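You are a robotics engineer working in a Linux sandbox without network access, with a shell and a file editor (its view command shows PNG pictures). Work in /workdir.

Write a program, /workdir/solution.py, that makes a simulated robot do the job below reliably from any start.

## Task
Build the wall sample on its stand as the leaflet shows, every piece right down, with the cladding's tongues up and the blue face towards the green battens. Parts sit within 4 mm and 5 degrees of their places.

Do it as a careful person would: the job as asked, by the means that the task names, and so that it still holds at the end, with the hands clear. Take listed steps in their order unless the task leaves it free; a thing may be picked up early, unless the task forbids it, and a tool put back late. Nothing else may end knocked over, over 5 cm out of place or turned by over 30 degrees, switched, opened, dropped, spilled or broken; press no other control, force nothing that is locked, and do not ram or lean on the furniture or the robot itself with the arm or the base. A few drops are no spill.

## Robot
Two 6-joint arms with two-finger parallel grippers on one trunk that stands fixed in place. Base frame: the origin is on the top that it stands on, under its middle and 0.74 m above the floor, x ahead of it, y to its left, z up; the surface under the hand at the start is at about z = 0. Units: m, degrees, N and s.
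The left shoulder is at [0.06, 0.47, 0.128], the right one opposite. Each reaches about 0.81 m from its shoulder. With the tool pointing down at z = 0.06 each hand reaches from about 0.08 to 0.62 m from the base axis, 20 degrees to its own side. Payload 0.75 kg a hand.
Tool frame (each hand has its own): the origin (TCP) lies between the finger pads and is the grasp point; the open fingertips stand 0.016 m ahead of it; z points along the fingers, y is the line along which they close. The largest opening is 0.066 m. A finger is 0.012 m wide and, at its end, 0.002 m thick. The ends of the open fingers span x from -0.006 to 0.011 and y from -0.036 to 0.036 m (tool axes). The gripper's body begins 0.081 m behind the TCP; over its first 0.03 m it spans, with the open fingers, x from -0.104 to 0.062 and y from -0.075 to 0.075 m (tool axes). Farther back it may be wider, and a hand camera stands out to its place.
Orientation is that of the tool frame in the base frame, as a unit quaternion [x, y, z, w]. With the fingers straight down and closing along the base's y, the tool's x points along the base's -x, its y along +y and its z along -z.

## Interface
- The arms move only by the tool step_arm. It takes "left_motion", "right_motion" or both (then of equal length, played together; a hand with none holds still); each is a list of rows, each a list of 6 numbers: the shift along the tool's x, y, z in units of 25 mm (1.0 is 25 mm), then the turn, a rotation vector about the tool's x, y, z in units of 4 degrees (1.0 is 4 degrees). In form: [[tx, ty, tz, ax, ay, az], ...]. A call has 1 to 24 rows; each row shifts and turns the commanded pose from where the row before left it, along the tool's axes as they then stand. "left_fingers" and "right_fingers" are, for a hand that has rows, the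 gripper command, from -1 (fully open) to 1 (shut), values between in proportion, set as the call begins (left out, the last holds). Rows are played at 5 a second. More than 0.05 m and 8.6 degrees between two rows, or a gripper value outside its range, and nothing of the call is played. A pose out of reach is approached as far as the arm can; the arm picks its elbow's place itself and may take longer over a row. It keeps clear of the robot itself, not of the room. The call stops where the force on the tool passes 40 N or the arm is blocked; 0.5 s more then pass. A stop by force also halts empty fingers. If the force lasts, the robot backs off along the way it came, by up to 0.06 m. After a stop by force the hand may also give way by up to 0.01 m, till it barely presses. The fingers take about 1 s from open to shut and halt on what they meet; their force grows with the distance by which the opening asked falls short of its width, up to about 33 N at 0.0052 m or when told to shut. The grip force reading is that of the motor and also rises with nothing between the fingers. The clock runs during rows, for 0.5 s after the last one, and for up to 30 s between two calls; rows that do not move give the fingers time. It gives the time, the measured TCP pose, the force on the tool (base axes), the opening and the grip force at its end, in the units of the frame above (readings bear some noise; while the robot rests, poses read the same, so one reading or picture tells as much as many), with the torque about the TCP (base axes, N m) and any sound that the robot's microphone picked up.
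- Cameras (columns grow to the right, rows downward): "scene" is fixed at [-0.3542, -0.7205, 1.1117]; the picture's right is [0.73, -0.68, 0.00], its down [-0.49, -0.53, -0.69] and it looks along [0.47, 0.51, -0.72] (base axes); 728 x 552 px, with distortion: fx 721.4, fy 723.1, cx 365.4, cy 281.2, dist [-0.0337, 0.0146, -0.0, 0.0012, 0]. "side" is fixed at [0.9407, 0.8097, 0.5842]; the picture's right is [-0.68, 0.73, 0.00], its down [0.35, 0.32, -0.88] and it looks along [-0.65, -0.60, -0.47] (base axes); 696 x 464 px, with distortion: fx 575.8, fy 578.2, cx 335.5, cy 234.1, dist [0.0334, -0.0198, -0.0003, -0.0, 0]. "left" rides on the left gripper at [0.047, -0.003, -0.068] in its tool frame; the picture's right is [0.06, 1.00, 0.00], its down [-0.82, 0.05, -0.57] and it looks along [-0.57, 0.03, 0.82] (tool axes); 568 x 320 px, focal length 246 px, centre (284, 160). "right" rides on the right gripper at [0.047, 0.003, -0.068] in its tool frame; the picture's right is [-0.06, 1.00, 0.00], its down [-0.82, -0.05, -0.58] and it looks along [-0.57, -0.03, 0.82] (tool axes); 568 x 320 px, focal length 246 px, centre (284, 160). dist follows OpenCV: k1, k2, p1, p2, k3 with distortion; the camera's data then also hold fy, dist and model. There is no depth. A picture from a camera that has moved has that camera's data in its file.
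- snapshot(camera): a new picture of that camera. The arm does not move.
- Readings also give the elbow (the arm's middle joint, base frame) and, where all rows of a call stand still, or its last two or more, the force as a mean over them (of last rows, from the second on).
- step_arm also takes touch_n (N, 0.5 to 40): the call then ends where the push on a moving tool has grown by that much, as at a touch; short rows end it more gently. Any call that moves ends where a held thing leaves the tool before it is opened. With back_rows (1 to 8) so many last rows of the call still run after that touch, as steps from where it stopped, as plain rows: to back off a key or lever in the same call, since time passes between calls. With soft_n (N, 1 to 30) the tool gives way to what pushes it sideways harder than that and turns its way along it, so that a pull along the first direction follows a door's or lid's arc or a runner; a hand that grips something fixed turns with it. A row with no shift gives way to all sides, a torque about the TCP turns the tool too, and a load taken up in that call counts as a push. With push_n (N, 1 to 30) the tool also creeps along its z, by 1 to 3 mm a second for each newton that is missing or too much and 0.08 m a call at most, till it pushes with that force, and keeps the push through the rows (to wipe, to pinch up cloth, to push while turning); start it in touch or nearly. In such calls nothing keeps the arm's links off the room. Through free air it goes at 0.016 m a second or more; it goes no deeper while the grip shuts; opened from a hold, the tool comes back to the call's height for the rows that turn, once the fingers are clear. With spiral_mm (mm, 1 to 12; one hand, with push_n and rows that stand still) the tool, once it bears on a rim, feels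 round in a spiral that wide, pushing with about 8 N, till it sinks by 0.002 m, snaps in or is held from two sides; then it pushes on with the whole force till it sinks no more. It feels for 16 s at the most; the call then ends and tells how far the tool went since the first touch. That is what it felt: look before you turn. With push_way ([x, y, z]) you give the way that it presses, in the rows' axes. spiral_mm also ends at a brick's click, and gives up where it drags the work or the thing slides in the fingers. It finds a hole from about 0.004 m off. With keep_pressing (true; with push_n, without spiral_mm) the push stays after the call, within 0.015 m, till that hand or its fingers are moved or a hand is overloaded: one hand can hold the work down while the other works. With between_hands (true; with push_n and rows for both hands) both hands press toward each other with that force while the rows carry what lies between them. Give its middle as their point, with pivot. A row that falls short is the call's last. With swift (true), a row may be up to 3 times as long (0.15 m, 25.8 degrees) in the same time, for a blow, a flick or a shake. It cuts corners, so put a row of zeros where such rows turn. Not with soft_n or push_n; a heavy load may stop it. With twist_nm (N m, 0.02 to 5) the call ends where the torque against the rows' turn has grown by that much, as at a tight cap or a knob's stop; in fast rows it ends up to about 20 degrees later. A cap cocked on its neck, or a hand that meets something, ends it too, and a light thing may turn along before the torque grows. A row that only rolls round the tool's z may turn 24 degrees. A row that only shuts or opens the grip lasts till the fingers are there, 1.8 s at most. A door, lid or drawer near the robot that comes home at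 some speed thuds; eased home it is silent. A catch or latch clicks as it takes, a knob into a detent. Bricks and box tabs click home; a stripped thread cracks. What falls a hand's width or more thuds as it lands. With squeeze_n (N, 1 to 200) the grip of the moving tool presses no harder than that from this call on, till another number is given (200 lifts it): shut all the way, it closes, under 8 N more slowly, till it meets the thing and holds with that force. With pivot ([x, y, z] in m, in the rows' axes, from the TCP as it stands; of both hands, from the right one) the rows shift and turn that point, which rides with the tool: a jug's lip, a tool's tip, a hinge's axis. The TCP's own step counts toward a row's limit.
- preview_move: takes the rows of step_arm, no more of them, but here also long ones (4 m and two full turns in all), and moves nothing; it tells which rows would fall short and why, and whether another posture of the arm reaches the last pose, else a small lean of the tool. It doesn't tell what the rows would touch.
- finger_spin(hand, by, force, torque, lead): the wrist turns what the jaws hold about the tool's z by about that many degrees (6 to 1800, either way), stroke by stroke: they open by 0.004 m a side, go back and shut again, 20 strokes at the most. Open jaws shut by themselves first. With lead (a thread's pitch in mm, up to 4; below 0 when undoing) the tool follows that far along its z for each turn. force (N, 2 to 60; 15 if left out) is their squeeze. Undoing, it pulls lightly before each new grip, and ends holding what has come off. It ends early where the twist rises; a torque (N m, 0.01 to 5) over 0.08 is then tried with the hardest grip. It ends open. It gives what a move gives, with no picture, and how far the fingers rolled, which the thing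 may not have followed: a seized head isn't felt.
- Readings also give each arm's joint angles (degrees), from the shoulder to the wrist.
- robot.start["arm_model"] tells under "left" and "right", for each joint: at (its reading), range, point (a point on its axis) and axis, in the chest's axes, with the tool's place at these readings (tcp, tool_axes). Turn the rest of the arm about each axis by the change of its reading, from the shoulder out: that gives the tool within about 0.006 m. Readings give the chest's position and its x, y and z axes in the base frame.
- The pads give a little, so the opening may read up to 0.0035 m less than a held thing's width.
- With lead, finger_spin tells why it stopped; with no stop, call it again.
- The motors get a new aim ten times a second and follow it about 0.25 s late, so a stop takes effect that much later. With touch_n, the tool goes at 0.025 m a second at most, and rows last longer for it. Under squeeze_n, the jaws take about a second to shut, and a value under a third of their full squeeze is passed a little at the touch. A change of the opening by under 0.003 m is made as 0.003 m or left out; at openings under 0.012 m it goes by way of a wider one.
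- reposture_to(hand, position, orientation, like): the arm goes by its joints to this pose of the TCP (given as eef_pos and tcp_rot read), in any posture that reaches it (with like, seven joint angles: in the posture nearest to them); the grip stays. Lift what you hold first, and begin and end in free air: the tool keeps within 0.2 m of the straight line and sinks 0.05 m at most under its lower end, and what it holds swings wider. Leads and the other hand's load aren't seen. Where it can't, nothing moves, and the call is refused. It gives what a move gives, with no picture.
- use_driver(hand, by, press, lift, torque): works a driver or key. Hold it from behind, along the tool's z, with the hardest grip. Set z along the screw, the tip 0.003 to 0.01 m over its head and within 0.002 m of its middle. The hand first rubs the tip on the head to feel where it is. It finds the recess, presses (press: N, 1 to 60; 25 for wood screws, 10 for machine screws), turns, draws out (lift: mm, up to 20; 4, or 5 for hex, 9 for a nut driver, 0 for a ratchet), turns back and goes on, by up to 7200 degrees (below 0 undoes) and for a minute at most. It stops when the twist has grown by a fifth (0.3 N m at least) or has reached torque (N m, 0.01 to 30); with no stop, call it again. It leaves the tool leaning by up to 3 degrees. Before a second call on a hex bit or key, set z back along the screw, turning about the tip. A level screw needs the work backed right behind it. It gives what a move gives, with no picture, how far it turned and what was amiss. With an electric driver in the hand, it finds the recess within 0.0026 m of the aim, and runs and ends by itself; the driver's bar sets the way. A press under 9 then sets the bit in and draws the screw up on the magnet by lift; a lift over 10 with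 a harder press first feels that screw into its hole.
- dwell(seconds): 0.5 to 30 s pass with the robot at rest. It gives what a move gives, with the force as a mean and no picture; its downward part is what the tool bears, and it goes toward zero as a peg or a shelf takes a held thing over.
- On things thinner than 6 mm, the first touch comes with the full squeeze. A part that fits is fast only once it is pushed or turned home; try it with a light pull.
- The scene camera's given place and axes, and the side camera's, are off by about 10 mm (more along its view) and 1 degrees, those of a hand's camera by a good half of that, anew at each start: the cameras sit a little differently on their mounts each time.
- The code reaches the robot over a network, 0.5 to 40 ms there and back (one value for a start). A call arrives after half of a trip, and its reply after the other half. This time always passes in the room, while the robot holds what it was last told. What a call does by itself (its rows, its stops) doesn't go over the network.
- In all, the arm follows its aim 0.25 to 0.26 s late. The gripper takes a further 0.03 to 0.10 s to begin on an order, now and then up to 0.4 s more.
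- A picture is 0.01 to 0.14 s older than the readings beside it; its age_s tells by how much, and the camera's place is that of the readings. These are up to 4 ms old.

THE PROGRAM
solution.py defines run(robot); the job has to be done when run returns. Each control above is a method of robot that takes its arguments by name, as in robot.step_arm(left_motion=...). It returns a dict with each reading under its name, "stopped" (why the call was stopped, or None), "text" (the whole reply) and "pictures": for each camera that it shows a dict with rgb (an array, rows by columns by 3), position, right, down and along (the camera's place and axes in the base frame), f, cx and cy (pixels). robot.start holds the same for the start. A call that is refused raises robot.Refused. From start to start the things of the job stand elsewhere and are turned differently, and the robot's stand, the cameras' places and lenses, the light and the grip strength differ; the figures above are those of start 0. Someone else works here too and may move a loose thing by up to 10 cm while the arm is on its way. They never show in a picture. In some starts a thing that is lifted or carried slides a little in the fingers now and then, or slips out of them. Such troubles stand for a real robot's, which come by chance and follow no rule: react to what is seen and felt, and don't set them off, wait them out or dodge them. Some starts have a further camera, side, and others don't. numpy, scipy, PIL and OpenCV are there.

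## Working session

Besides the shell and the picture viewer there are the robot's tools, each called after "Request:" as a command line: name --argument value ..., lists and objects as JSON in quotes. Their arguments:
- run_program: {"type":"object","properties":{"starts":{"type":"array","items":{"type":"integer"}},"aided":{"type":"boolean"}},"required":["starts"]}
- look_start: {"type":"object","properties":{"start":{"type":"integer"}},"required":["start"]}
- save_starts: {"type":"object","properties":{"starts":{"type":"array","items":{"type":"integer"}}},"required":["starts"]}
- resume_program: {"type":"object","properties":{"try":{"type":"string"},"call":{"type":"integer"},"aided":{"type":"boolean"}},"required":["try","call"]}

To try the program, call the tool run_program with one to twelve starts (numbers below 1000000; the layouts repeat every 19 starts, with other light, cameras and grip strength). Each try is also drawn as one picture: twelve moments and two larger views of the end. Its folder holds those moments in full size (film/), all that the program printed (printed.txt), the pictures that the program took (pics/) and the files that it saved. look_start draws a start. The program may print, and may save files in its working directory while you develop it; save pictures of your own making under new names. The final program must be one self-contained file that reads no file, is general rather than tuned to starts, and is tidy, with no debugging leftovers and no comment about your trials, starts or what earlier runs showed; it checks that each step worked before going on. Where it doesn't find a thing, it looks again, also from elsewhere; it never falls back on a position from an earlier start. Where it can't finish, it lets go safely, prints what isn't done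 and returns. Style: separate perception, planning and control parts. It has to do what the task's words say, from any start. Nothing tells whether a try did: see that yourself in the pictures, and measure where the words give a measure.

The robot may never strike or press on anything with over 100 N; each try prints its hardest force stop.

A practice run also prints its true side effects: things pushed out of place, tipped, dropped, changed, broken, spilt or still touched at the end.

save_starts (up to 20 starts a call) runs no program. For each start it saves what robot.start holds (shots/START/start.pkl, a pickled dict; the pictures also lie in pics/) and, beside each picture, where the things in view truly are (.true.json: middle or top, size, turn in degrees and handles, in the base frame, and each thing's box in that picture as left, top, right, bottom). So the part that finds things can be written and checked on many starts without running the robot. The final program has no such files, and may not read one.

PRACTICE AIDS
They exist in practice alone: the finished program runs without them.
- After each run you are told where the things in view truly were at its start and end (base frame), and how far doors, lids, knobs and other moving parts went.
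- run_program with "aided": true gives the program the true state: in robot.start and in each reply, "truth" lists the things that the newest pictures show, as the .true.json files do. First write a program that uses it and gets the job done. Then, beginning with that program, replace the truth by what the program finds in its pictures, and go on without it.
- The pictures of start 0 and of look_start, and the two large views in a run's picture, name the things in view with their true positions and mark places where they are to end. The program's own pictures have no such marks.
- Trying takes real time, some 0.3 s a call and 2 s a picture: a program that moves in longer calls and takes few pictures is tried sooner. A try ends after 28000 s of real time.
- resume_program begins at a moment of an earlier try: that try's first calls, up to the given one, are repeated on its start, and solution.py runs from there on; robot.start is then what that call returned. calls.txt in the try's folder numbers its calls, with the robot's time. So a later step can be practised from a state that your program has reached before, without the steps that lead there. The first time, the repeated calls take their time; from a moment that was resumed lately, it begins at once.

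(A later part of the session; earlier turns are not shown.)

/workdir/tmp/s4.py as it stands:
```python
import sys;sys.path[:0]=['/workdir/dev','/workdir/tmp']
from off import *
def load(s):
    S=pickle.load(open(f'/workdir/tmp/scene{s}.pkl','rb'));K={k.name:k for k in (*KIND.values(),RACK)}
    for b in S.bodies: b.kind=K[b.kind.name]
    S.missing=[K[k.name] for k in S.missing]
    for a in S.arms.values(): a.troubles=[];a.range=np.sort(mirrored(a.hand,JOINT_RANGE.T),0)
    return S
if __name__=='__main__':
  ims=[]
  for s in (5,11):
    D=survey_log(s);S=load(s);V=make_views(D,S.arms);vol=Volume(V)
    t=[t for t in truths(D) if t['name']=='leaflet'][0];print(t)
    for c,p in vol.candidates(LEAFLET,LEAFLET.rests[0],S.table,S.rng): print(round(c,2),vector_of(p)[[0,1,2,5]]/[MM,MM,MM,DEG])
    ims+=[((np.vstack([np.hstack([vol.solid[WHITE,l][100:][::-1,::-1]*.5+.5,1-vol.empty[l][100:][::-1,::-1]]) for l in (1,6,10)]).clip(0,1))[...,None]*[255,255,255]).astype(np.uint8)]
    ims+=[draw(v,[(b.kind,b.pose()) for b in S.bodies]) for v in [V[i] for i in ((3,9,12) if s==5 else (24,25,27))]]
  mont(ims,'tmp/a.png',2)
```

```bash
cd /workdir; cat src/57_view.py src/60_control.py src/65_skills.py
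```

```text
# ---- Viewpoints ----------------------------------------------------------------------

# Postures of the right arm, mirrored for the left: out of the way, and looking over the table from all sides.
PARKED = np.array([-20, -35, 95, 0, 115, 0]) * DEG
SURVEY = np.array([[-32, 0, 66, 41, 120, 99], [-35, -39, 96, -22, 105, -98], [-23, 1, 52, -13, 118, -99],
                   [-15, -11, 78, -1, 117, -81], [9, 8, 55, 14, 112, -84], [45, 19, 41, 14, 119, -83],
                   [58, -25, 94, -16, 108, -48], [68, -38, 88, 24, 105, 65], [71, -21, 72, 26, 105, 90],
                   [66, -18, 88, -18, 111, 90], [70, 2, 59, 3, 98, 99], [51, 20, 44, 39, 96, 93],
                   [52, -10, 77, 3, 118, 88], [28, -3, 73, -14, 117, 82]]) * DEG
SURVEY_HEIGHT = 0.29


def imagined(view, q):
    """The view as it would be in another posture, without its picture."""
    other = copy(view)
    other.q = q
    other.refresh()
    return other


def survey_near(views, spots, things, count):
    """(arm, posture) for those survey postures that show most of the table around these spots."""
    points = (np.array(spots)[:, None] * [1, 1, 0] + np.mgrid[-0.1:0.11:0.05, -0.1:0.11:0.05, 0.03:1].reshape(3, -1).T).reshape(-1, 3)
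    options = [imagined(view, q) for view in views for q in mirrored(view.arm.hand, SURVEY)]
    merit = [(view.locate(points, things)[1] / norm(points - view.camera[:3, 3])).sum() for view in options]
    return [(options[i].arm, options[i].q) for i in sorted(np.argsort(merit)[-count:])]


def postures_facing(arm, target, obstacles, rng, count=3000):
    """Random postures, clear of the obstacles, in which the arm's camera faces the target; the nearest come first."""
    distance = np.sort(rng.uniform(0.2, 0.6, count))
    azimuth, pitch, roll = rng.uniform([-180, 95, -180], [180, 170, 180], (count, 3)).T * DEG
    cameras = shift(target) @ turn(Z, azimuth) @ turn(Y, pitch) @ raised(-distance) @ turn(Z, roll) @ turn(X, -8 * DEG)
    q = arm.solve(cameras @ inverse(arm.camera_mount()))
    q = q[(arm.slack(q) > 3 * DEG) & (np.abs(q[:, 3]) < 100 * DEG)]
    return q[(clearance(arm, q, hand_boxes(FULL_OPENING), obstacles) > 0.04) & (hand_boxes(FULL_OPENING).at(arm.pose(q)).bottom() > 0.16)]


def expected_error(view, part, pose, stand, occluders):
    """How uncertain the view would leave the underside of a part at this pose against the stand."""
    cov = np.zeros((6, 6))
    for kind, at, hidden_by in ((part, pose, stand.boxes()), (STAND, stand.pose(), part.boxes.at(pose))):
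        samples = edge_samples(view, kind, at, Boxes.join([occluders, hidden_by]))
        axes = adjoint(inverse(pose) @ at)
        cov += axes @ np.linalg.inv(samples.slope.T * samples.weight @ samples.slope + np.diag(spread(3, 2) ** -2)) @ axes.T
    return np.sqrt(np.diag(cov) @ np.square([1, 1, 0.5, 0.04, 0.03, part.boxes.halves[0, Y]]))


def viewpoints(scene, view, body, pose, swept):
    """Postures for the view's arm to watch the body arrive at pose, best first; swept is what the other arm takes up."""
    stand = scene.all_of(STAND)[0]
    target = (body.kind.centre(pose) + STAND.centre(stand.pose()) + [0, 0, 0.05]) / 2
    options = postures_facing(view.arm, target, Boxes.join([scene.things(), swept]), scene.rng)
    options = np.r_[options[:30], options[30::1 + len(options) // 30]]
    occluders = Boxes.join([scene.things(body, stand), swept])
    return options[np.argsort([expected_error(imagined(view, q), body.kind, pose, stand, occluders) for q in options])]


# ======================================================================================
# Control
# ======================================================================================

FINGERTIPS = np.array([[x, 0, z] for x in (-0.02, 0.02) for z in (-0.02, 0.016)])
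STRIDE, JAM = 0.011, 0.005  # the longest step near things, and the lag that tells that it met one


class Setback(Exception):
    """A step did not work, and has to be planned afresh."""


class Drive:
    """Moves one arm so that its joints read what is asked, in spite of their friction.

    Each joint trails its command by a play that opposes its last motion, which is allowed for.
    The command also carries a bias, which is learnt from where the joints come to rest.
    """

    PLAY = np.array([0.3, 0.07, 0.5, 0.14, 0.13, 0.28]) * DEG
    PLAY_BY_REACH = np.array([0, 1.25, 0, 0, 0, 0]) * DEG
    ROW_UNITS = np.r_[[0.025] * 3, [4 * DEG] * 3]

    def __init__(self, robot, arm):
        self.robot, self.arm = robot, arm
        self.aim, self.lag = read_pose(robot.start, arm.hand), np.zeros(6)

    def step(self, rows, **options):
        hand = self.arm.hand
        reply = self.robot.step_arm(**{f"{hand}_motion": rows}, **options)
        self.arm.read(reply)
        if reply["stopped"] or "out of reach" in reply["text"]:
            self.aim, self.lag = read_pose(reply, hand), np.zeros(6)
            raise Setback(f"the {hand} arm stopped: {reply['stopped'] or 'out of reach'}")

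    def follow(self, path, pace=0.03, touching=False):
        """Goes through the postures of path, easing in and out; pace is the hand's way in one row."""
        start = self.arm.q
        path = np.array([start, *path])
        legs = np.maximum(travel(self.arm, path[:-1], path[1:]), np.abs(np.diff(path, axis=0)).max(1) * 0.3)
        along = np.r_[0, np.cumsum(legs + 1e-6)]
        speeds = np.ones(int(along[-1] / pace) + 3)
        speeds[[0, -1]], speeds[-2] = 0.4, 0.7
        postures = np.stack([np.interp(np.cumsum(speeds) / speeds.sum() * along[-1], along, joint) for joint in path.T], 1)
        rows = []
        for before, posture in zip([start, *postures], postures):
            self.lag = np.clip(self.lag + (posture - before) / (0.06 * DEG), -1, 1)
            reach = norm(link_frames(np.zeros(3), posture)[4][:2, 3])
            command = posture + (self.PLAY + self.PLAY_BY_REACH * reach) * self.lag
            rows += self.rows_to(link_frames(self.arm.shoulder, command)[-1])
        rows.append([0.0] * 6)
        for first in range(0, len(rows), 24):
            self.step(rows[first:first + 24])
        if not touching:
            bias = min(0.5 + along[-1] / 0.2, 1) * (path[-1] - self.arm.q)
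            self.aim = link_frames(self.arm.shoulder, command - bias)[-1]

    def rows_to(self, aim):
        motion = vector_of(inverse(self.aim) @ aim)
        count = int(max(norm(motion[:3]) / 0.048, norm(motion[3:]) / (8.3 * DEG))) + 1
        part = pose_of(np.r_[0, 0, 0, motion[3:] / count])[:3, :3]
        self.aim = aim
        return [(np.r_[motion[:3] @ np.linalg.matrix_power(part, i), motion[3:]] / count / self.ROW_UNITS).tolist()
                for i in range(count)]

    def glide(self, tool, pace=0.015, touching=False):
        """Moves the tool along a straight line."""
        start = self.arm.pose()
        motion = vector_of(inverse(start) @ tool)
        shares = np.linspace(0, 1, int(norm(motion[:3]) / 0.015) + 2)[1:]
        path = self.arm.solve(start @ [pose_of(motion * share) for share in shares])
        if self.arm.slack(path).min() < min(self.arm.slack(self.arm.q), 0) - 1.5 * DEG:
            raise Setback(f"the {self.arm.hand} arm does not reach")
        self.follow(path, pace, touching)

    def miss(self, tool, points):
        """How far points that ride with the tool are from where this pose would have them."""
        return transform(self.arm.pose(), points) - transform(tool, points)

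    def settle(self, tool, points, tolerance):
        """Corrects until points that ride with the tool are this near their places, as seen from above."""
        for _ in range(4):
            if norm(self.miss(tool, points) * [1, 1, 0.3]).max() < tolerance:
                break
            self.glide(tool)

    def descend(self, tool):
        """Goes to this pose stride by stride; tells whether it got there without meeting anything."""
        start = self.arm.pose()
        motion = vector_of(inverse(start) @ tool)
        for share in np.linspace(0, 1, int(norm(motion[:3]) / STRIDE) + 2)[1:]:
            self.glide(start @ pose_of(motion * share), touching=True)
            if self.miss(start @ pose_of(motion * share), FINGERTIPS)[:, Z].mean() > JAM:
                return False
        return True

    def press(self, tool, firmness):
        """Lowers the tool past this pose until it is held back by firmness (a distance), then eases off."""
        for extra in (0.001, 0.004, 0.007):
            goal = raised(-firmness - extra) @ tool
            self.glide(goal, touching=True)
            if self.arm.pose()[2, 3] - goal[2, 3] > firmness:
                break
        self.lag[:] = 0
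        self.follow([self.arm.q], touching=True)

    def fingers(self, opening):
        command = float(np.clip(1 - 2 * opening / FULL_OPENING, -1, 1))
        self.step([[0.0] * 6], **{f"{self.arm.hand}_fingers": command})


# ---- Skills --------------------------------------------------------------------------

SHUT_HAND = hand_boxes(0)


class Skills:
    """Moves under the eyes of the hand cameras; each raises Setback where it does not work."""

    def __init__(self, robot):
        self.robot, self.scene = robot, Scene(robot.start)
        self.arms = list(self.scene.arms.values())
        self.drives = {arm: Drive(robot, arm) for arm in self.arms}

    def picture(self, arm):
        return View(self.robot.snapshot(camera=arm.hand)["pictures"][arm.hand], arm, self.scene.other(arm))

    # Getting about

    def go(self, arm, goal, floor=0.0):
        scene = self.scene
        path = route(arm, arm.q, goal, scene.carried(arm), scene.obstacles(arm), scene.rng, floor)
        if path is None:
            raise Setback(f"there is no free route for the {arm.hand} arm")
        for posture in path:
            room = clearance(arm, np.array([arm.q, posture]), scene.carried(arm), scene.obstacles(arm)).min()
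            self.drives[arm].follow([posture], 0.035 if room > 0.035 else 0.025)

    def park(self, arm):
        goal = mirrored(arm.hand, PARKED)
        if np.abs(arm.q - goal).max() > 3 * DEG:
            self.go(arm, goal, SURVEY_HEIGHT if self.scene.missing else 0)

    def back_off(self, arm):
        """Lifts the hand, with what it holds, clear of what is around it."""
        scene = self.scene
        around = Boxes.join([scene.obstacles(arm), *[body.boxes().grown(0.02) for body in scene.lost]])
        distance = rise(arm, arm.pose(), scene.carried(arm) if scene.on(arm) else SHUT_HAND, around, 0.03)
        start = arm.pose()
        for part in [0.012, distance] if distance > 0.02 else [distance] if distance else []:
            self.drives[arm].glide(backed_off(start, [part])[0], touching=part < distance)

    def tour(self, stops):
        """Pictures from these (arm, posture) stops, high over the table."""
        views = []
        for arm, posture in stops:
            try:
                self.park(self.scene.other(arm))
                self.go(arm, posture, SURVEY_HEIGHT)
                views.append(self.picture(arm))
            except Setback as reason:
                print(f"Leaving out one view: {reason}.")
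        return views

    # Taking and setting down

    def take(self, move):
        arm, body, drive = move.arm, move.body, self.drives[move.arm]
        self.park(self.scene.other(arm))
        drive.fingers(move.opening())
        planned = move.tool()
        hover = rise(arm, planned, SHUT_HAND, body.boxes(), 0.03)
        self.go(arm, arm.solve(backed_off(planned, [hover])[0]))
        body.loosen(LEANING / 2)
        view = self.picture(arm)
        self.scene.check_table(view)
        if body in self.scene.bodies:
            self.scene.reconsider(view, body)

        def aim(distance):
            change = vector_of(inverse(planned) @ move.tool())
            if body not in self.scene.bodies or norm(change[:3]) > 0.012 or norm(change[3:]) > 10 * DEG:
                raise Setback("it is not where it was")
            return backed_off(move.tool(), [distance])[0]

        near = max(hover - 0.024, 0)
        drive.settle(aim(near), FINGERTIPS, 0.002)
        self.confirm(arm, body)
        drive.settle(aim(near), FINGERTIPS, 0.0012)
        if not drive.descend(aim(0)):
            raise Setback("the fingers met something")
        self.confirm(arm, body)
        drive.settle(aim(0), FINGERTIPS, 0.0015)
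        self.grip(move)
        self.back_off(arm)
        self.watch(body, arm)

    def confirm(self, arm, body):
        body.loosen(2 * CREEP)
        self.scene.check(self.picture(arm), [body])

    def grip(self, move):
        """Shuts the fingers; the pads square the body, which keeps its place within their plane."""
        arm, body = move.arm, move.body
        self.drives[arm].fingers(0)
        if not -0.006 < arm.opening - move.width < 0.002:
            self.drives[arm].fingers(move.opening())
            self.scene.lose(body)
            raise Setback("the fingers did not close on it")
        slid = vector_of(inverse(arm.pose()) @ move.tool()) * [1, 0, 1, 0, 1, 0]
        body.put(arm.pose() @ pose_of(slid) @ inverse(move.grasp), GRIPPED + norm(move.skew) * SLIP, arm, arm.pose())
        arm.load_changed()

    def watch(self, body, *arms):
        """Takes new pictures of a held body and of the stand."""
        stands = self.scene.all_of(STAND)
        if body.carrier.opening < 0.005:
            raise Setback("it slipped out of the fingers")
        body.loosen(WOBBLE)
        for stand in stands:
            stand.loosen(CREEP)
        for arm in arms:
            view = self.picture(arm)
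            self.scene.check(view, stands)
            self.scene.observe(view, [body], may_move=True)
            if stands != self.scene.all_of(STAND):
                raise Setback("the stand is not where it was")

    def let_go(self, body, opening, carrier=None):
        arm = body.carrier
        self.drives[arm].fingers(opening)
        body.put(body.pose(), LEANING / 2, carrier)
        arm.load_changed()

    def set_down(self, move, spot):
        arm, body, drive = move.arm, move.body, self.drives[move.arm]

        def aim(height):
            return raised(height) @ spot @ inverse(body.on_carrier())

        self.park(self.scene.other(arm))
        self.go(arm, arm.solve(aim(0.03)))
        self.watch(body, arm)
        drive.settle(aim(0.007), body.kind.boxes.at(body.on_carrier()).corners()[0], 0.0015)
        drive.press(aim(0), 0.002)
        self.let_go(body, pick_opening(move.width))
        body.put(body.kind.levelled(body.pose())[0], FLAT)
        self.back_off(arm)
        self.scene.check_table(self.picture(arm))

    def leave(self, body):
        """Lowers a held body onto whatever is below it, and lets go."""
        arm = body.carrier
        with suppress(Setback):
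            self.drives[arm].descend(raised(-body.boxes().bottom()) @ arm.pose())
        self.let_go(body, pick_opening(arm.opening))
        self.back_off(arm)

    # Fitting parts

    def post_observer(self, arm, body, poses):
        """Brings the other hand to where it sees the body pass through these poses."""
        scene, observer = self.scene, self.scene.other(arm)
        self.drives[observer].fingers(FULL_OPENING)
        tools = poses @ inverse(body.on_carrier())
        postures = [arm.q, *arm.solve(np.r_[tools, raised([0.04]) @ tools[-1]])]
        swept = Boxes.join([arm.foot(), body.kind.boxes.at(poses[0]), *[arm.boxes(q) for q in postures]])
        for posture in viewpoints(scene, self.picture(observer), body, poses[-2], swept)[:4]:
            try:
                return self.go(observer, posture)
            except Setback as reason:
                print(f"Trying another viewpoint: {reason}.")

    def insert(self, move, stops, right_down):
        """Leads the held body through the stops (in the stand's axes) and lets go of it at the last."""
        arm, body, drive = move.arm, move.body, self.drives[move.arm]
        stand, observer = self.scene.all_of(STAND)[0], self.scene.other(arm)

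        def aim(stop):
            return stand.pose() @ shift(stop) @ inverse(body.on_carrier())

        def underside():
            return transform(body.on_carrier(), body.kind.boxes.corners()[0, ::2])

        def line_up(stop):
            for _ in range(4):
                drive.settle(aim(stop), underside(), 0.0008)
                self.watch(body, arm, observer)
                if norm(drive.miss(aim(stop), underside()) * [1, 1, 0.3]).max() < 0.0011:
                    break

        def advance(a, b):
            """The way is fixed at its start: to follow the stand with a part that is in it would drag it along."""
            way = [aim(stop) for stop in np.linspace(a, b, int(np.ceil(norm(b - a) / STRIDE)) + 1)[1:]]
            held = body.on_carrier()
            for count, tool in enumerate(way):
                drive.glide(tool, touching=True)
                if count < 2:
                    self.watch(body, observer)
                if drive.miss(tool @ held @ inverse(body.on_carrier()), underside())[:, Z].max() > JAM:
                    return False
            return True

        self.go(arm, arm.solve(aim(stops[0])))
        self.post_observer(arm, body, stand.pose() @ shift(stops))
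        self.watch(body, arm, observer)
        drive.glide(aim(stops[0]))
        for a, b in zip(stops[1:], stops[2:]):
            aside = np.zeros(3)
            for attempt in range(6):
                line_up(a + aside)
                if advance(a + aside, b):
                    break
                self.watch(body, arm, observer)
                roll = (inverse(stand.pose()) @ body.pose())[Z, Y]
                aside = self.scene.rng.normal(0, 0.0007 * (attempt > 0), 3) * [1, 0.5, 0] - [0, np.clip(roll / 20, -0.0008, 0.0008), 0]
                drive.glide(raised(stand.pose()[2, 3] + a[Z] - body.boxes().bottom()) @ arm.pose(), touching=True)
                if attempt == 2:
                    self.post_observer(arm, body, stand.pose() @ shift(stops))
            else:
                raise Setback("it does not go in")
        if right_down:
            drive.press(raised(aim(stops[-1])[2, 3] - arm.pose()[2, 3]) @ arm.pose(), 0.003)
        self.watch(body, observer)
        self.let_go(body, release_opening(move.width), stand)
        self.back_off(arm)

    def push_down(self, arm, tool, height):
        """Presses with shut fingers from this height above the tool pose down to it."""
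        drive = self.drives[arm]
        self.park(self.scene.other(arm))
        drive.fingers(0)
        self.go(arm, arm.solve(raised(height + 0.02) @ tool))
        drive.settle(raised(height + 0.006) @ tool, FINGERTIPS, 0.0015)
        drive.descend(tool)
        drive.press(arm.pose(), 0.005)
        self.back_off(arm)
```

```bash
cd /workdir; cat src/70_job.py; cat dev/x_trace.py; cat tmp/ed.py; cat tmp/tr.sh; cat tmp/ins.py; cat tmp/v1.py
```

```text
# ======================================================================================
# The job
# ======================================================================================

class Unfinished(Exception):
    """The job cannot go on."""


class Job:
    ATTEMPTS = 9

    def __init__(self, robot):
        self.skills = Skills(robot)
        self.scene, self.arms = self.skills.scene, self.skills.arms
        self.planner = Planner(self.scene)
        self.built = []
        self.unfound = 0

    def build(self):
        self.survey()
        for place in WALL:
            self.install(place)

    # Finding things

    def whole_table(self, scatter):
        """Stops for a tour over the whole table, scattered by this angle around the usual ones."""
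        return [(arm, np.clip(q + self.scene.rng.uniform(-1, 1, 6) * [1, 0, 0, 1, 0, 3] * scatter, *arm.range))
                for arm in self.arms for q in mirrored(arm.hand, SURVEY)]

    def survey(self):
        for arm in self.arms:
            with suppress(Setback):
                self.skills.drives[arm].follow([arm.q - [0, 14 * DEG, 0, 0, 0, 0]])
        for scatter in (0, 8 * DEG, 12 * DEG):
            views = self.skills.tour(self.whole_table(scatter))
            if STAND in self.scene.missing:
                self.scene.calibrate(views)
            if STAND not in self.scene.missing:
                self.scene.search(views)
            if not self.scene.missing:
                break
        if STAND in self.scene.missing:
            raise Unfinished("the stand was not found")
        self.unfound = len(self.scene.missing)

    def loose(self, kind):
        """The loose bodies of a kind, after a search for whatever has gone missing."""
        scene = self.scene

        def at_hand():
            return [body for body in scene.all_of(kind) if body.carrier is None and STAND not in scene.missing]

        views = []
        for scatter in (None, 0, 10 * DEG):
            if at_hand() and len(scene.missing) <= self.unfound:
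                break
            if scatter is not None:
                views += self.skills.tour(self.whole_table(scatter))
            elif scene.lost:
                spots = [body.pose()[:3, 3] for body in scene.lost]
                views += self.skills.tour(survey_near([self.skills.picture(arm) for arm in self.arms], spots, scene.things(), 7))
            for view in views:
                scene.check_table(view)
            if views:
                scene.search(views)
        self.unfound = len(scene.missing)
        if not at_hand():
            raise Unfinished(f"the {'stand' if STAND in scene.missing else kind.name} was not found")
        return at_hand()

    # Building

    def install(self, place):
        for arm in self.arms:
            arm.troubles.clear()
        for _ in range(self.ATTEMPTS):
            bodies = self.loose(place.kind)
            move = self.planner.next_move(place, bodies)
            if move is None:
                self.scene.lose(bodies[0])
                continue
            try:
                self.transfer(move, place)
            except Setback as reason:
                print(f"Trying the {place.kind.name} again: {reason}.")
                move.arm.troubles.append(move.arm.q)
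                self.recover(move, place)
            if move.body.carrier is not None and self.seat(move.body, place):
                self.built.append(move.body)
                return
        raise Unfinished(f"the {place.kind.name} could not be fitted")

    def transfer(self, move, place):
        """Takes the body into the wall or, where this hold does not allow that, to a better spot on the table."""
        self.skills.take(move)
        stops = self.planner.way_in(move, place) if move.spot is None else None
        if stops is None:
            self.put_by(move, place)
        else:
            self.skills.insert(move, stops, np.allclose(stops[-1], place.pose()[:3, 3]))

    def put_by(self, move, place):
        spot = self.planner.spot_for(move, place)
        if spot is None:
            raise Setback("there is no room to set it down")
        self.skills.set_down(move, spot)

    def recover(self, move, place):
        """Frees the hand after a setback."""
        arm, body = move.arm, move.body
        if body in self.scene.on(None):
            self.scene.lose(body)
        for _ in range(4):
            try:
                if body.carrier is arm and arm.opening < 0.005:
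                    self.skills.let_go(body, move.width, self.scene.all_of(STAND)[0])
                self.skills.back_off(arm)
                if body.carrier is arm:
                    self.put_by(replace(move, spot=None), place)
                return
            except Setback as reason:
                print(f"Freeing the {arm.hand} hand again: {reason}.")
        if body.carrier is arm:
            raise Unfinished(f"the {place.kind.name} could not be set down")

    def seat(self, body, place):
        """Checks that a body that was let go sits in its place, and presses it down where it stands proud."""
        stand = body.carrier
        for pushes_left in (2, 1, 0):
            if norm(body.on_carrier()[:2, 3] - place.pose()[:2, 3]) > 0.012:
                break
            merit = self.scene.find_released([self.skills.picture(arm) for arm in self.arms], body, stand.pose() @ place.pose())
            error = place.error(body.on_carrier())
            if merit < 0.1:
                break
            if norm(error[:2]) < 0.003 and error[Z] < (0.0022 if pushes_left == 2 else 0.0033) and norm(error[3:]) < 3 * DEG:
                return True
            push = self.planner.push(body, stand.pose() @ place.pose())
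            if not pushes_left or push is None or norm(error[:2]) > 0.005:
                body.put(body.pose(), LEANING)
                return False
            with suppress(Setback):
                self.skills.push_down(*push, max(error[Z], 0))
        self.scene.lose(body)
        return False

    def stand_clear(self):
        for arm in self.arms:
            with suppress(Setback):
                for body in self.scene.on(arm):
                    self.skills.leave(body)
                self.skills.park(arm)


def run(robot):
    job = Job(robot)
    try:
        job.build()
        print("The wall sample is built.")
    except Unfinished as reason:
        print(f"Not done, as {reason}. Still to be fitted: {', '.join(place.kind.name for place in WALL[len(job.built):])}.")
    job.stand_clear()
# ---- development tracing (not part of the program) ----
def _instrument():
    import pickle,time,os,functools,traceback
    np.set_printoptions(suppress=True,precision=1,linewidth=220)
    os.makedirs('st',exist_ok=True);F=open('trace.txt','w',buffering=1);S=dict(n=0,pic=0,t0=time.time(),truth={},reply={},depth=0,scene=None)
    NAME={STAND:'sample stand',PLASTER:'plasterboard piece',STRAND:'strand board piece',FIBRE:'fibre board piece',BATTEN:'treated batten',STUD:'tenoned stud',INSULATION:'insulation block',PLATE:'top plate',CLADDING:'cladding board'}
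    U=spread(1,1)
    import sys,types
    M=sys.modules['sol']=types.ModuleType('sol')
    for c in (Scene,Belief,ArmModel,Body,Kind,Boxes): c.__module__='sol';setattr(M,c.__name__,c)
    def log(*a): F.write(f"{S['n']:4d} {time.time()-S['t0']:4.0f} "+' '*S['depth']+' '.join(map(str,a))+'\n')
    class Abort(Exception): pass
    class Robot:
        def __init__(s,r): s.r=r;s.start=r.start;s.Refused=r.Refused
        def __getattr__(s,name):
            def call(**k):
                if S['n']>int(os.environ.get('MAXCALLS',1400)) or S.get('again',0)>9: raise Abort()
                r=getattr(s.r,name)(**k);S['n']+=1
                if name=='snapshot': S['truth']=r.get('truth',[]);S['picture']=r['pictures'][k['camera']]
                else:
                    S['reply']=r
                    if r['stopped']: log('STOPPED',r['stopped'],[(r[h+'_eef_pos'],r[h+'_gripper_width'],r[h+'_force']) for h in HANDS if h+'_motion' in k],r['text'][-200:] if 'left the tool' in r['stopped'] else '')
                return r
            return call
    def true_of(body):
        T=[t for t in S['truth'] if t['name']==NAME.get(body.kind)];st=[t for t in S['truth'] if t['name']=='sample stand'];sb=S['scene'].all_of(STAND)
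        if st and sb: S['C']=sb[0].pose()@inverse(shift([*st[0]['centre'][:2],0])@turn(Z,st[0]['yaw']*DEG))
        if not T or 'C' not in S or body.kind is STAND: return ''
        p=inverse(S['C'])@body.pose();c=transform(p,np.array([[0,0,body.kind.height/2]]))[0];t=min(T,key=lambda t:norm(c-t['centre']))
        e=(c-t['centre'])/MM
        if sb: e=e@(inverse(S['C'])@sb[0].pose())[:3,:3]
        return f"err{e} yaw{(np.arctan2(p[1,0],p[0,0])/DEG-t['yaw']+90)%180-90:.1f} tilt {np.arccos(abs(p[2,2]).clip(0,1))/DEG:.1f}/{t['tilt']}"
    def wrap(cls,name,before=None,after=None):
        f=getattr(cls,name)
        @functools.wraps(f)
        def g(*a,**k):
            if before: log(name,before(*a,**k))
            S['depth']+=bool(before)
            try: r=f(*a,**k)
            except Exception as e: log(name,'raised',repr(e));raise
            finally: S['depth']-=bool(before)
            if after:
                t=after(r,*a,**k)
                if t: log(name,'->',t)
            return r
        setattr(cls,name,g)
    def mv(m): return 'None' if m is None else f"{m.body.kind.name} {m.arm.hand} w{m.width/MM:.0f} lean{np.arccos(-m.tool()[2,2])/DEG:.0f} cost{m.cost:.0f} at{m.tool()[:3,3]/MM} grasp{m.grasp[:3,3]/MM} {'' if m.spot is None else 'spot'+str(m.spot[:3,3]/MM)}"
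    def followed(r,d,path,pace=0,touching=False):
        a=d.arm;e=vector_of(inverse(a.pose(path[-1]))@a.pose());e=(a.pose()[:3,3]-a.pose(path[-1])[:3,3])/MM
        return f"{a.hand[0]}{'T' if touching else ' '} n{len(path)} e{e} dq{((a.q-path[-1])/DEG*10).round().astype(int)} F{np.round(S['reply'][a.hand+'_force']).astype(int)}"+(f" q{(a.q/DEG).round().astype(int)}" if pace>.02 else '')
    wrap(Drive,'follow',None,followed)
    fo=Drive.follow;CT=open('ctl.pkl','wb',buffering=0)
    def follow(d,path,pace=0.03,touching=False):
        q0,l0=d.arm.q,d.lag.copy();fo(d,path,pace,touching)
        pickle.dump((S['n'],d.arm.hand,q0,path[-1],d.arm.q,l0,d.lag.copy(),touching,d.arm.opening,S['reply'][d.arm.hand+'_force'],S['reply'][d.arm.hand+'_wrist_torque']),CT)
    Drive.follow=follow
    wrap(Drive,'fingers',None,lambda r,d,o:f'{o/MM:.1f} reads {d.arm.opening/MM:.1f} force {S["reply"][d.arm.hand+"_grip_force"]}')
    wrap(Drive,'press',lambda *a:'')
    wrap(Drive,'descend',None,lambda r,*a:'' if r else 'JAM')
    def pictured(v,k,arm):
        S['scene']=k.scene;p=dict(S['picture']);p['rgb']=cv2.imencode('.png',p['rgb'])[1]
        pickle.dump(dict(scene=k.scene,hand=arm.hand,picture=p,truth=S['truth']),open(f"st/{S['n']:04d}.pkl",'wb'))
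    wrap(Skills,'picture',None,pictured)
    ob=Scene.observe;tr=Scene.track
    def track(s,view,body,extra=None):
        f=tr(s,view,body,extra);S.setdefault('fits',{}).setdefault(body,[]).append(f);return f
    def observe(s,view,bodies,may_move=False):
        S['fits']={};P={b:inverse(view.arm.pose(view.q)@view.arm.camera_mount())@b.pose() for b in bodies};r=ob(s,view,bodies,may_move)
        if may_move or len(s.missing)<3 and S['depth']>1:
            for b in r:
                d=vector_of(inverse(P[b])@inverse(view.camera)@b.pose())/U
                log(f" see {view.arm.hand[0]} {b.kind.name[:6]:6} n{S['fits'][b][0].count} q",'/'.join(f'{f.quality:.2f}' for f in S['fits'][b]),'d',d,true_of(b))
        return r
    Scene.observe=observe;Scene.track=track
    wrap(Scene,'search',lambda s,v:len(v),lambda r,s,v:f'missing {[k.name for k in s.missing]}')
    wrap(Scene,'lose',lambda s,b:b.kind.name)
    wrap(Scene,'likeliest',None,lambda r,s,v,k,p,m,*a:None if np.allclose(r,p) or not a else f'SWITCH {k.name} {vector_of(inverse(p)@r)/U}')
    wrap(Scene,'find_released',lambda *a:'',lambda r,s,v,b,p:f'merit {r:.2f} off {vector_of(inverse(p)@b.pose())/U} {true_of(b)}')
    wrap(Planner,'next_move',None,lambda r,*a:mv(r))
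    for n in ('take','set_down','insert','push_down','back_off','post_observer','let_go','tour'): wrap(Skills,n,lambda *a:'')
    wrap(Skills,'grip',None,lambda r,k,m:f"slid {vector_of(m.body.on_carrier()@m.grasp)/U}")
    wrap(Job,'seat',lambda j,b,p:b.kind.name,lambda r,*a:str(r))
    wrap(Job,'recover',lambda *a:'')
    global run,print
    plain,show=run,print
    def print(*a): log('PRINT',*a);show(S['n'],*a);S['again']=S.get('again',0)+('again' in str(a[0]))
    def run(robot):
        try: plain(Robot(robot))
        except Abort: print('WATCHDOG')
        except Exception: print(traceback.format_exc()[-900:])
        show(f"calls {S['n']} real {time.time()-S['t0']:.0f} cpu {time.process_time():.0f} t {S['reply']['t']} rss {__import__('resource').getrusage(0).ru_maxrss//1000}")


_instrument()
def sub(f,a,b,n=1):
    s=open(f).read();assert s.count(a)>=1,(f,a);open(f,'w').write(s.replace(a,b) if n==0 else s.replace(a,b,n))
def between(f,a,b,new):
    s=open(f).read();i=s.index(a);j=s.index(b,i) if b else len(s);open(f,'w').write(s[:i]+new+s[j:])
G,T,B,E,F,S,P,R,V,C,K,J=['/workdir/src/'+x+'.py' for x in ('10_geometry','20_things','30_belief','35_edges','40_search','45_scene','50_plan','55_route','57_view','60_control','65_skills','70_job')]
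#!/bin/bash
# tr.sh run from to
awk -v a=$2 -v b=$3 '$1>=a && $1<=b' /workdir/runs/$1/trace.txt | sed -E 's/^ *([0-9]+) +[0-9]+ +/\1 /; s/follow -> //; s/ +/ /g; s/\[ /[/g' | cut -c1-${4:-130}
import sys,re,glob,collections
R=collections.defaultdict(list)
for f in sorted(glob.glob(f'runs/{sys.argv[1]}_*/trace.txt')):
    s=f.split('/')[1].split('start')[1];kind=None;t0=None
    for l in open(f):
        w=l.split()
        if len(w)<3 or not w[0].isdigit(): continue
        if w[2]=='next_move': kind=w[4]
        if w[2]=='insert' and len(w)==3: t0=int(w[0]);nT=0
        if t0 and (w[2]=='let_go' or w[2:4]==['insert','raised']): R[kind].append(f"{s}@{t0}:{int(w[0])-t0}{'!' if w[2]!='let_go' else ''}");t0=None
        if w[2]=='push_down' and len(w)==3: R['push'].append(f'{s}@{w[0]}{kind[:4]}')
        if w[2:5]==['seat','->','False']: R['unseated'].append(f'{s}@{w[0]}{kind[:4]}')
for k,v in R.items():
    n=[int(x.split(':')[1].strip('!')) for x in v if ':' in x]
    if n: m=sorted(n)[len(n)//2];print(k,len(v),'median',m,sorted(n),'\n   ',' '.join(x for x in v if '!' in x or int(x.split(':')[1])>m+22))
    else: print(k,' '.join(v))
import sys;sys.path[:0]=['/workdir/dev']
from st import *
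run=sys.argv[1];ims=[]
for n in map(int,sys.argv[2:]):
    S,v,D=moment(run,n);b=held(S) or S.all_of(STAND)[0];S.observe(v,[*S.all_of(STAND),b],True)
    own=b.carrier is v.arm
    ims+=[crop(S,v,b,*((1.6,(500,320)) if own else (4,(200,128))),raw=r) for r in (True,False)]
mont(ims,'tmp/a.png',2)
```

```bash
cd /workdir; cat runs/018_start36/printed.txt; grep -n -E "next_move|PRINT|seat|STOPPED" runs/018_start36/trace.txt | sed -E 's/ +/ /g' | cut -c1-170
```

```text
125 Trying the strand board again: it is not where it was.
341 Trying the cladding board again: it does not go in.
826 Trying the fibre board again: it does not go in.
831 Freeing the left hand again: the left arm stopped: stopped in row 17 (left hand): the held thing left the tool; the commanded pose is now the measured one.
1009 Not done, as the fibre board could not be fitted. Still to be fitted: fibre board, insulation block, stud, stud, top plate.
calls 1010 real 3067 cpu 366 t 1637.1 rss 331
36: 63 376 next_move -> plasterboard left w12 lean1 cost8 at[291.3 368.5 112.7] grasp[ 0. 0. 106.] 
116: 117 546 seat plasterboard
123: 119 550 seat -> True
124: 119 551 next_move -> strand board left w15 lean10 cost1 at[292.1 409.1 155.9] grasp[ 0. 0. 150.] 
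134: 125 572 PRINT Trying the strand board again: it is not where it was.
172: 144 632 next_move -> strand board left w15 lean21 cost2 at[292.3 428.7 156.6] grasp[ 0. 0. 150.] 
265: 211 775 seat strand board
272: 213 778 seat -> True
273: 213 784 next_move -> cladding board left w19 lean23 cost4 at[123.1 -81.9 33.6] grasp[ 0. 32. 33.] 
445: 341 1132 PRINT Trying the cladding board again: it does not go in.
468: 354 1178 next_move -> cladding board left w19 lean21 cost6 at[570.4 397.4 33. ] grasp[ 0. 32. 33.] 
569: 429 1348 seat cladding board
576: 431 1350 seat -> True
577: 431 1355 next_move -> cladding board right w19 lean30 cost6 at[ 499.5 -158.5 32.8] grasp[ 0. 0. 33.] 
667: 498 1523 seat cladding board
674: 500 1526 seat -> True
675: 500 1527 next_move -> cladding board right w19 lean45 cost5 at[ 339.3 -165.9 32.7] grasp[ 0. 0. 33.] 
737: 547 1659 seat cladding board
744: 549 1663 seat -> True
745: 549 1669 next_move -> batten left w38 lean0 cost1 at[314.5 616.7 154. ] grasp[ -6. 0. 154.] 
808: 596 1793 seat batten
815: 598 1796 seat -> True
816: 598 1799 next_move -> batten left w38 lean21 cost3 at[499. 519.4 153.8] grasp[ -6. 0. 154.] 
871: 641 1900 seat batten
878: 643 1903 seat -> True
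879: 643 1904 next_move -> fibre board left w22 lean14 cost1 at[290.6 308. 171.5] grasp[ 0. 0. 165.] 
1120: 826 2296 PRINT Trying the fibre board again: it does not go in.
1128: 831 2325 STOPPED stopped in row 17 (left hand): the held thing left the tool; the commanded pose is now the measured one [([0.5084, 0.474, 0.2077], 0.0, [-4.6, 0.5,
1133: 831 2325 PRINT Freeing the left hand again: the left arm stopped: stopped in row 17 (left hand): the held thing left the tool; the commanded pose is now the measure
1139: 834 2330 seat fibre board
1141: 834 2330 seat -> False
1169: 855 2410 next_move -> None
1201: 877 2517 next_move -> None
1233: 899 2619 next_move -> None
1265: 921 2705 next_move -> None
1297: 943 2801 next_move -> None
1329: 965 2890 next_move -> None
1361: 987 2968 next_move -> None
1393:1009 3050 next_move -> None
1395:1009 3050 PRINT Not done, as the fibre board could not be fitted. Still to be fitted: fibre board, insulation block, stud, stud, top plate.
```

```bash
cd /workdir; ls runs/018_start36; cat dev/st.py; cat tmp/v2.py; cat dev/mock.py
```

```text
calls.txt
ctl.pkl
film
film.png
pics
printed.txt
solution.py
st
trace.txt
"""load saved moments of traced runs"""
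import sys;sys.path[:0]=['/workdir/dev','/workdir/tmp']
from off import *
KK={k.name:k for k in (*KIND.values(),RACK)}
def moments(run): return sorted(int(os.path.basename(f)[:4]) for f in glob.glob(f'/workdir/runs/{run}/st/*.pkl'))
def moment(run,n):
    D=pickle.load(open(f'/workdir/runs/{run}/st/{n:04d}.pkl','rb'));S=D['scene']
    for b in S.bodies+S.lost: b.kind=KK[b.kind.name]
    S.missing=[KK[k.name] for k in S.missing];p=D['picture'];p['rgb']=cv2.imdecode(p['rgb'],1);a=S.arms[D['hand']]
    return S,View(p,a,S.other(a)),D
def held(S): return next((b for b in S.bodies if isinstance(b.carrier,ArmModel)),None)
def crop(S,v,body,k=4,size=(200,130),raw=False,D=None):
    o=draw(v,[] if raw else [(b.kind,b.pose()) for b in S.bodies],k);c=v.pixels(transform(inverse(v.camera),body.kind.centre(body.pose())[None]))[0]
    x=int(np.clip(c[0]-size[0]/2,0,v.image.shape[1]-size[0])*k);y=int(np.clip(c[1]-size[1]/2,0,v.image.shape[0]-size[1])*k)
    return o[y:y+int(size[1]*k),x:x+int(size[0]*k)]
import sys;sys.path[:0]=['/workdir/dev']
from st import *
run=sys.argv[1];ims=[]
for n in map(int,sys.argv[2:]):
    S,v,D=moment(run,n)
    ims+=[cv2.resize(D['picture']['rgb'][...,::-1],None,fx=1.7,fy=1.7,interpolation=cv2.INTER_CUBIC)]
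mont(ims,'tmp/a.png',2)
"""Runs the job on a perfect kinematic robot with perfect perception: tests planning only."""
import sys;sys.path[:0]=['/workdir/dev','/workdir/tmp']
from s4 import *
import traceback
class Mock:
    Refused=RuntimeError
    def __init__(s,start):
        s.start=start;s.pose={h:read_pose(start,h) for h in HANDS};s.open={h:.066 for h in HANDS};s.calls=0;s.pics=0;s.rows=0;s.width=0;s.worst=[]
    def step_arm(s,**k):
        s.calls+=1
        for h in HANDS:
            if f'{h}_motion' in k:
                for r in k[f'{h}_motion']: s.pose[h]=s.pose[h]@pose_of(np.array(r)*Drive.ROW_UNITS);s.rows+=1
            if f'{h}_fingers' in k: s.open[h]=max(.033*(1-k[f'{h}_fingers']),s.width)
        r=dict(stopped=None,text='')
        for h in HANDS: r.update({f'{h}_eef_pos':s.pose[h][:3,3],f'{h}_tcp_rot':Rotation.from_matrix(s.pose[h][:3,:3]).as_quat(),f'{h}_gripper_width':s.open[h]})
        return r
def work(s,verbose=False):
    D=survey_log(s);R=Mock(D['start']);S=load(s);S.lost=[];S.rng=np.random.default_rng(int(os.environ.get('SEED',0)));out=[f'{s}:'];t0=time.time()
    sol.Scene=lambda start:S
    sol.print=lambda *a:out.append('<<'+' '.join(map(str,a))+'>>')
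    Drive.PLAY=Drive.PLAY_BY_REACH=np.zeros(6)
    Drive.press=lambda d,tool,f:d.glide(tool)
    J=Job(R);K=J.skills
    for a in K.arms:
        a.q=mirrored(a.hand,PARKED);R.pose[a.hand]=link_frames(a.shoulder,a.q)[-1];K.drives[a].aim=R.pose[a.hand]
    def picture(arm):
        R.pics+=1;v=View(D['start']['pictures'][arm.hand],arm,S.other(arm));return imagined(v,arm.q)
    K.picture=picture;S.observe=lambda *a,**k:{};S.reconsider=lambda *a:None;J.survey=lambda:None;S.search=lambda v:[S.add(b.kind,b.pose(),FLAT) for b in list(S.lost)]
    K.tour=lambda stops:[picture(K.arms[0])]
    def fr(views,body,pose): body.put(pose,FLAT,body.carrier);return 1
    S.find_released=fr
    g=K.grip
    def grip(m):
        R.width=m.width;g(m);R.width=0
        out.append(f"{m.body.kind.name[:2]}.{m.arm.hand[0].upper()}{m.width/MM:.0f}@{np.arccos(-m.tool()[2,2])/DEG:.0f}={m.cost:.0f}"+(f"~{(m.skew/DEG).round()}" if m.skew.any() else ""))
    K.grip=grip
    po=K.post_observer
    def post(arm,body,poses):
        po(arm,body,poses);o=S.other(arm);st=S.all_of(STAND)[0]
        out.append(f'[{expected_error(picture(o),body.kind,poses[-2],st,S.things(body,st))/MM:.1f}]')
    K.post_observer=post
    r0=sol.route
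    def route(arm,a,b,carried,obs,*x):
        t=time.time();p=r0(arm,a,b,carried,obs,*x)
        if p is None or time.time()-t>3:
            pickle.dump((arm,a,b,carried,obs),open(f'/workdir/tmp/route_{s}_{R.calls}.pkl','wb'));out.append(f'(route {R.calls} {time.time()-t:.0f}s)')
        if p is None and os.environ.get('STOP'): raise Unfinished('route')
        if p is not None:
            P=np.array([a,*p]);g=clearance(arm,np.concatenate([np.linspace(u,v,40) for u,v in zip(P,P[1:])]),carried,obs)
            if g.min()<.012: out.append(f'(gap {g[0]/MM:.0f}/{g.min()/MM:.0f}/{g[-1]/MM:.0f})')
        return p
    sol.route=route
    try: J.build();J.stand_clear()
    except Exception as e: out.append('FAIL '+(repr(e) if isinstance(e,Unfinished) else traceback.format_exc()))
    sol.route=r0
    return ' '.join(out)+f' calls {R.calls} rows {R.rows} pics {R.pics} {time.time()-t0:.0f}s'
if __name__=='__main__':
    from multiprocessing import Pool
    for o in Pool(2,maxtasksperchild=1).imap(work,list(map(int,sys.argv[1:])) or STARTS,1): print(o,flush=True)
```

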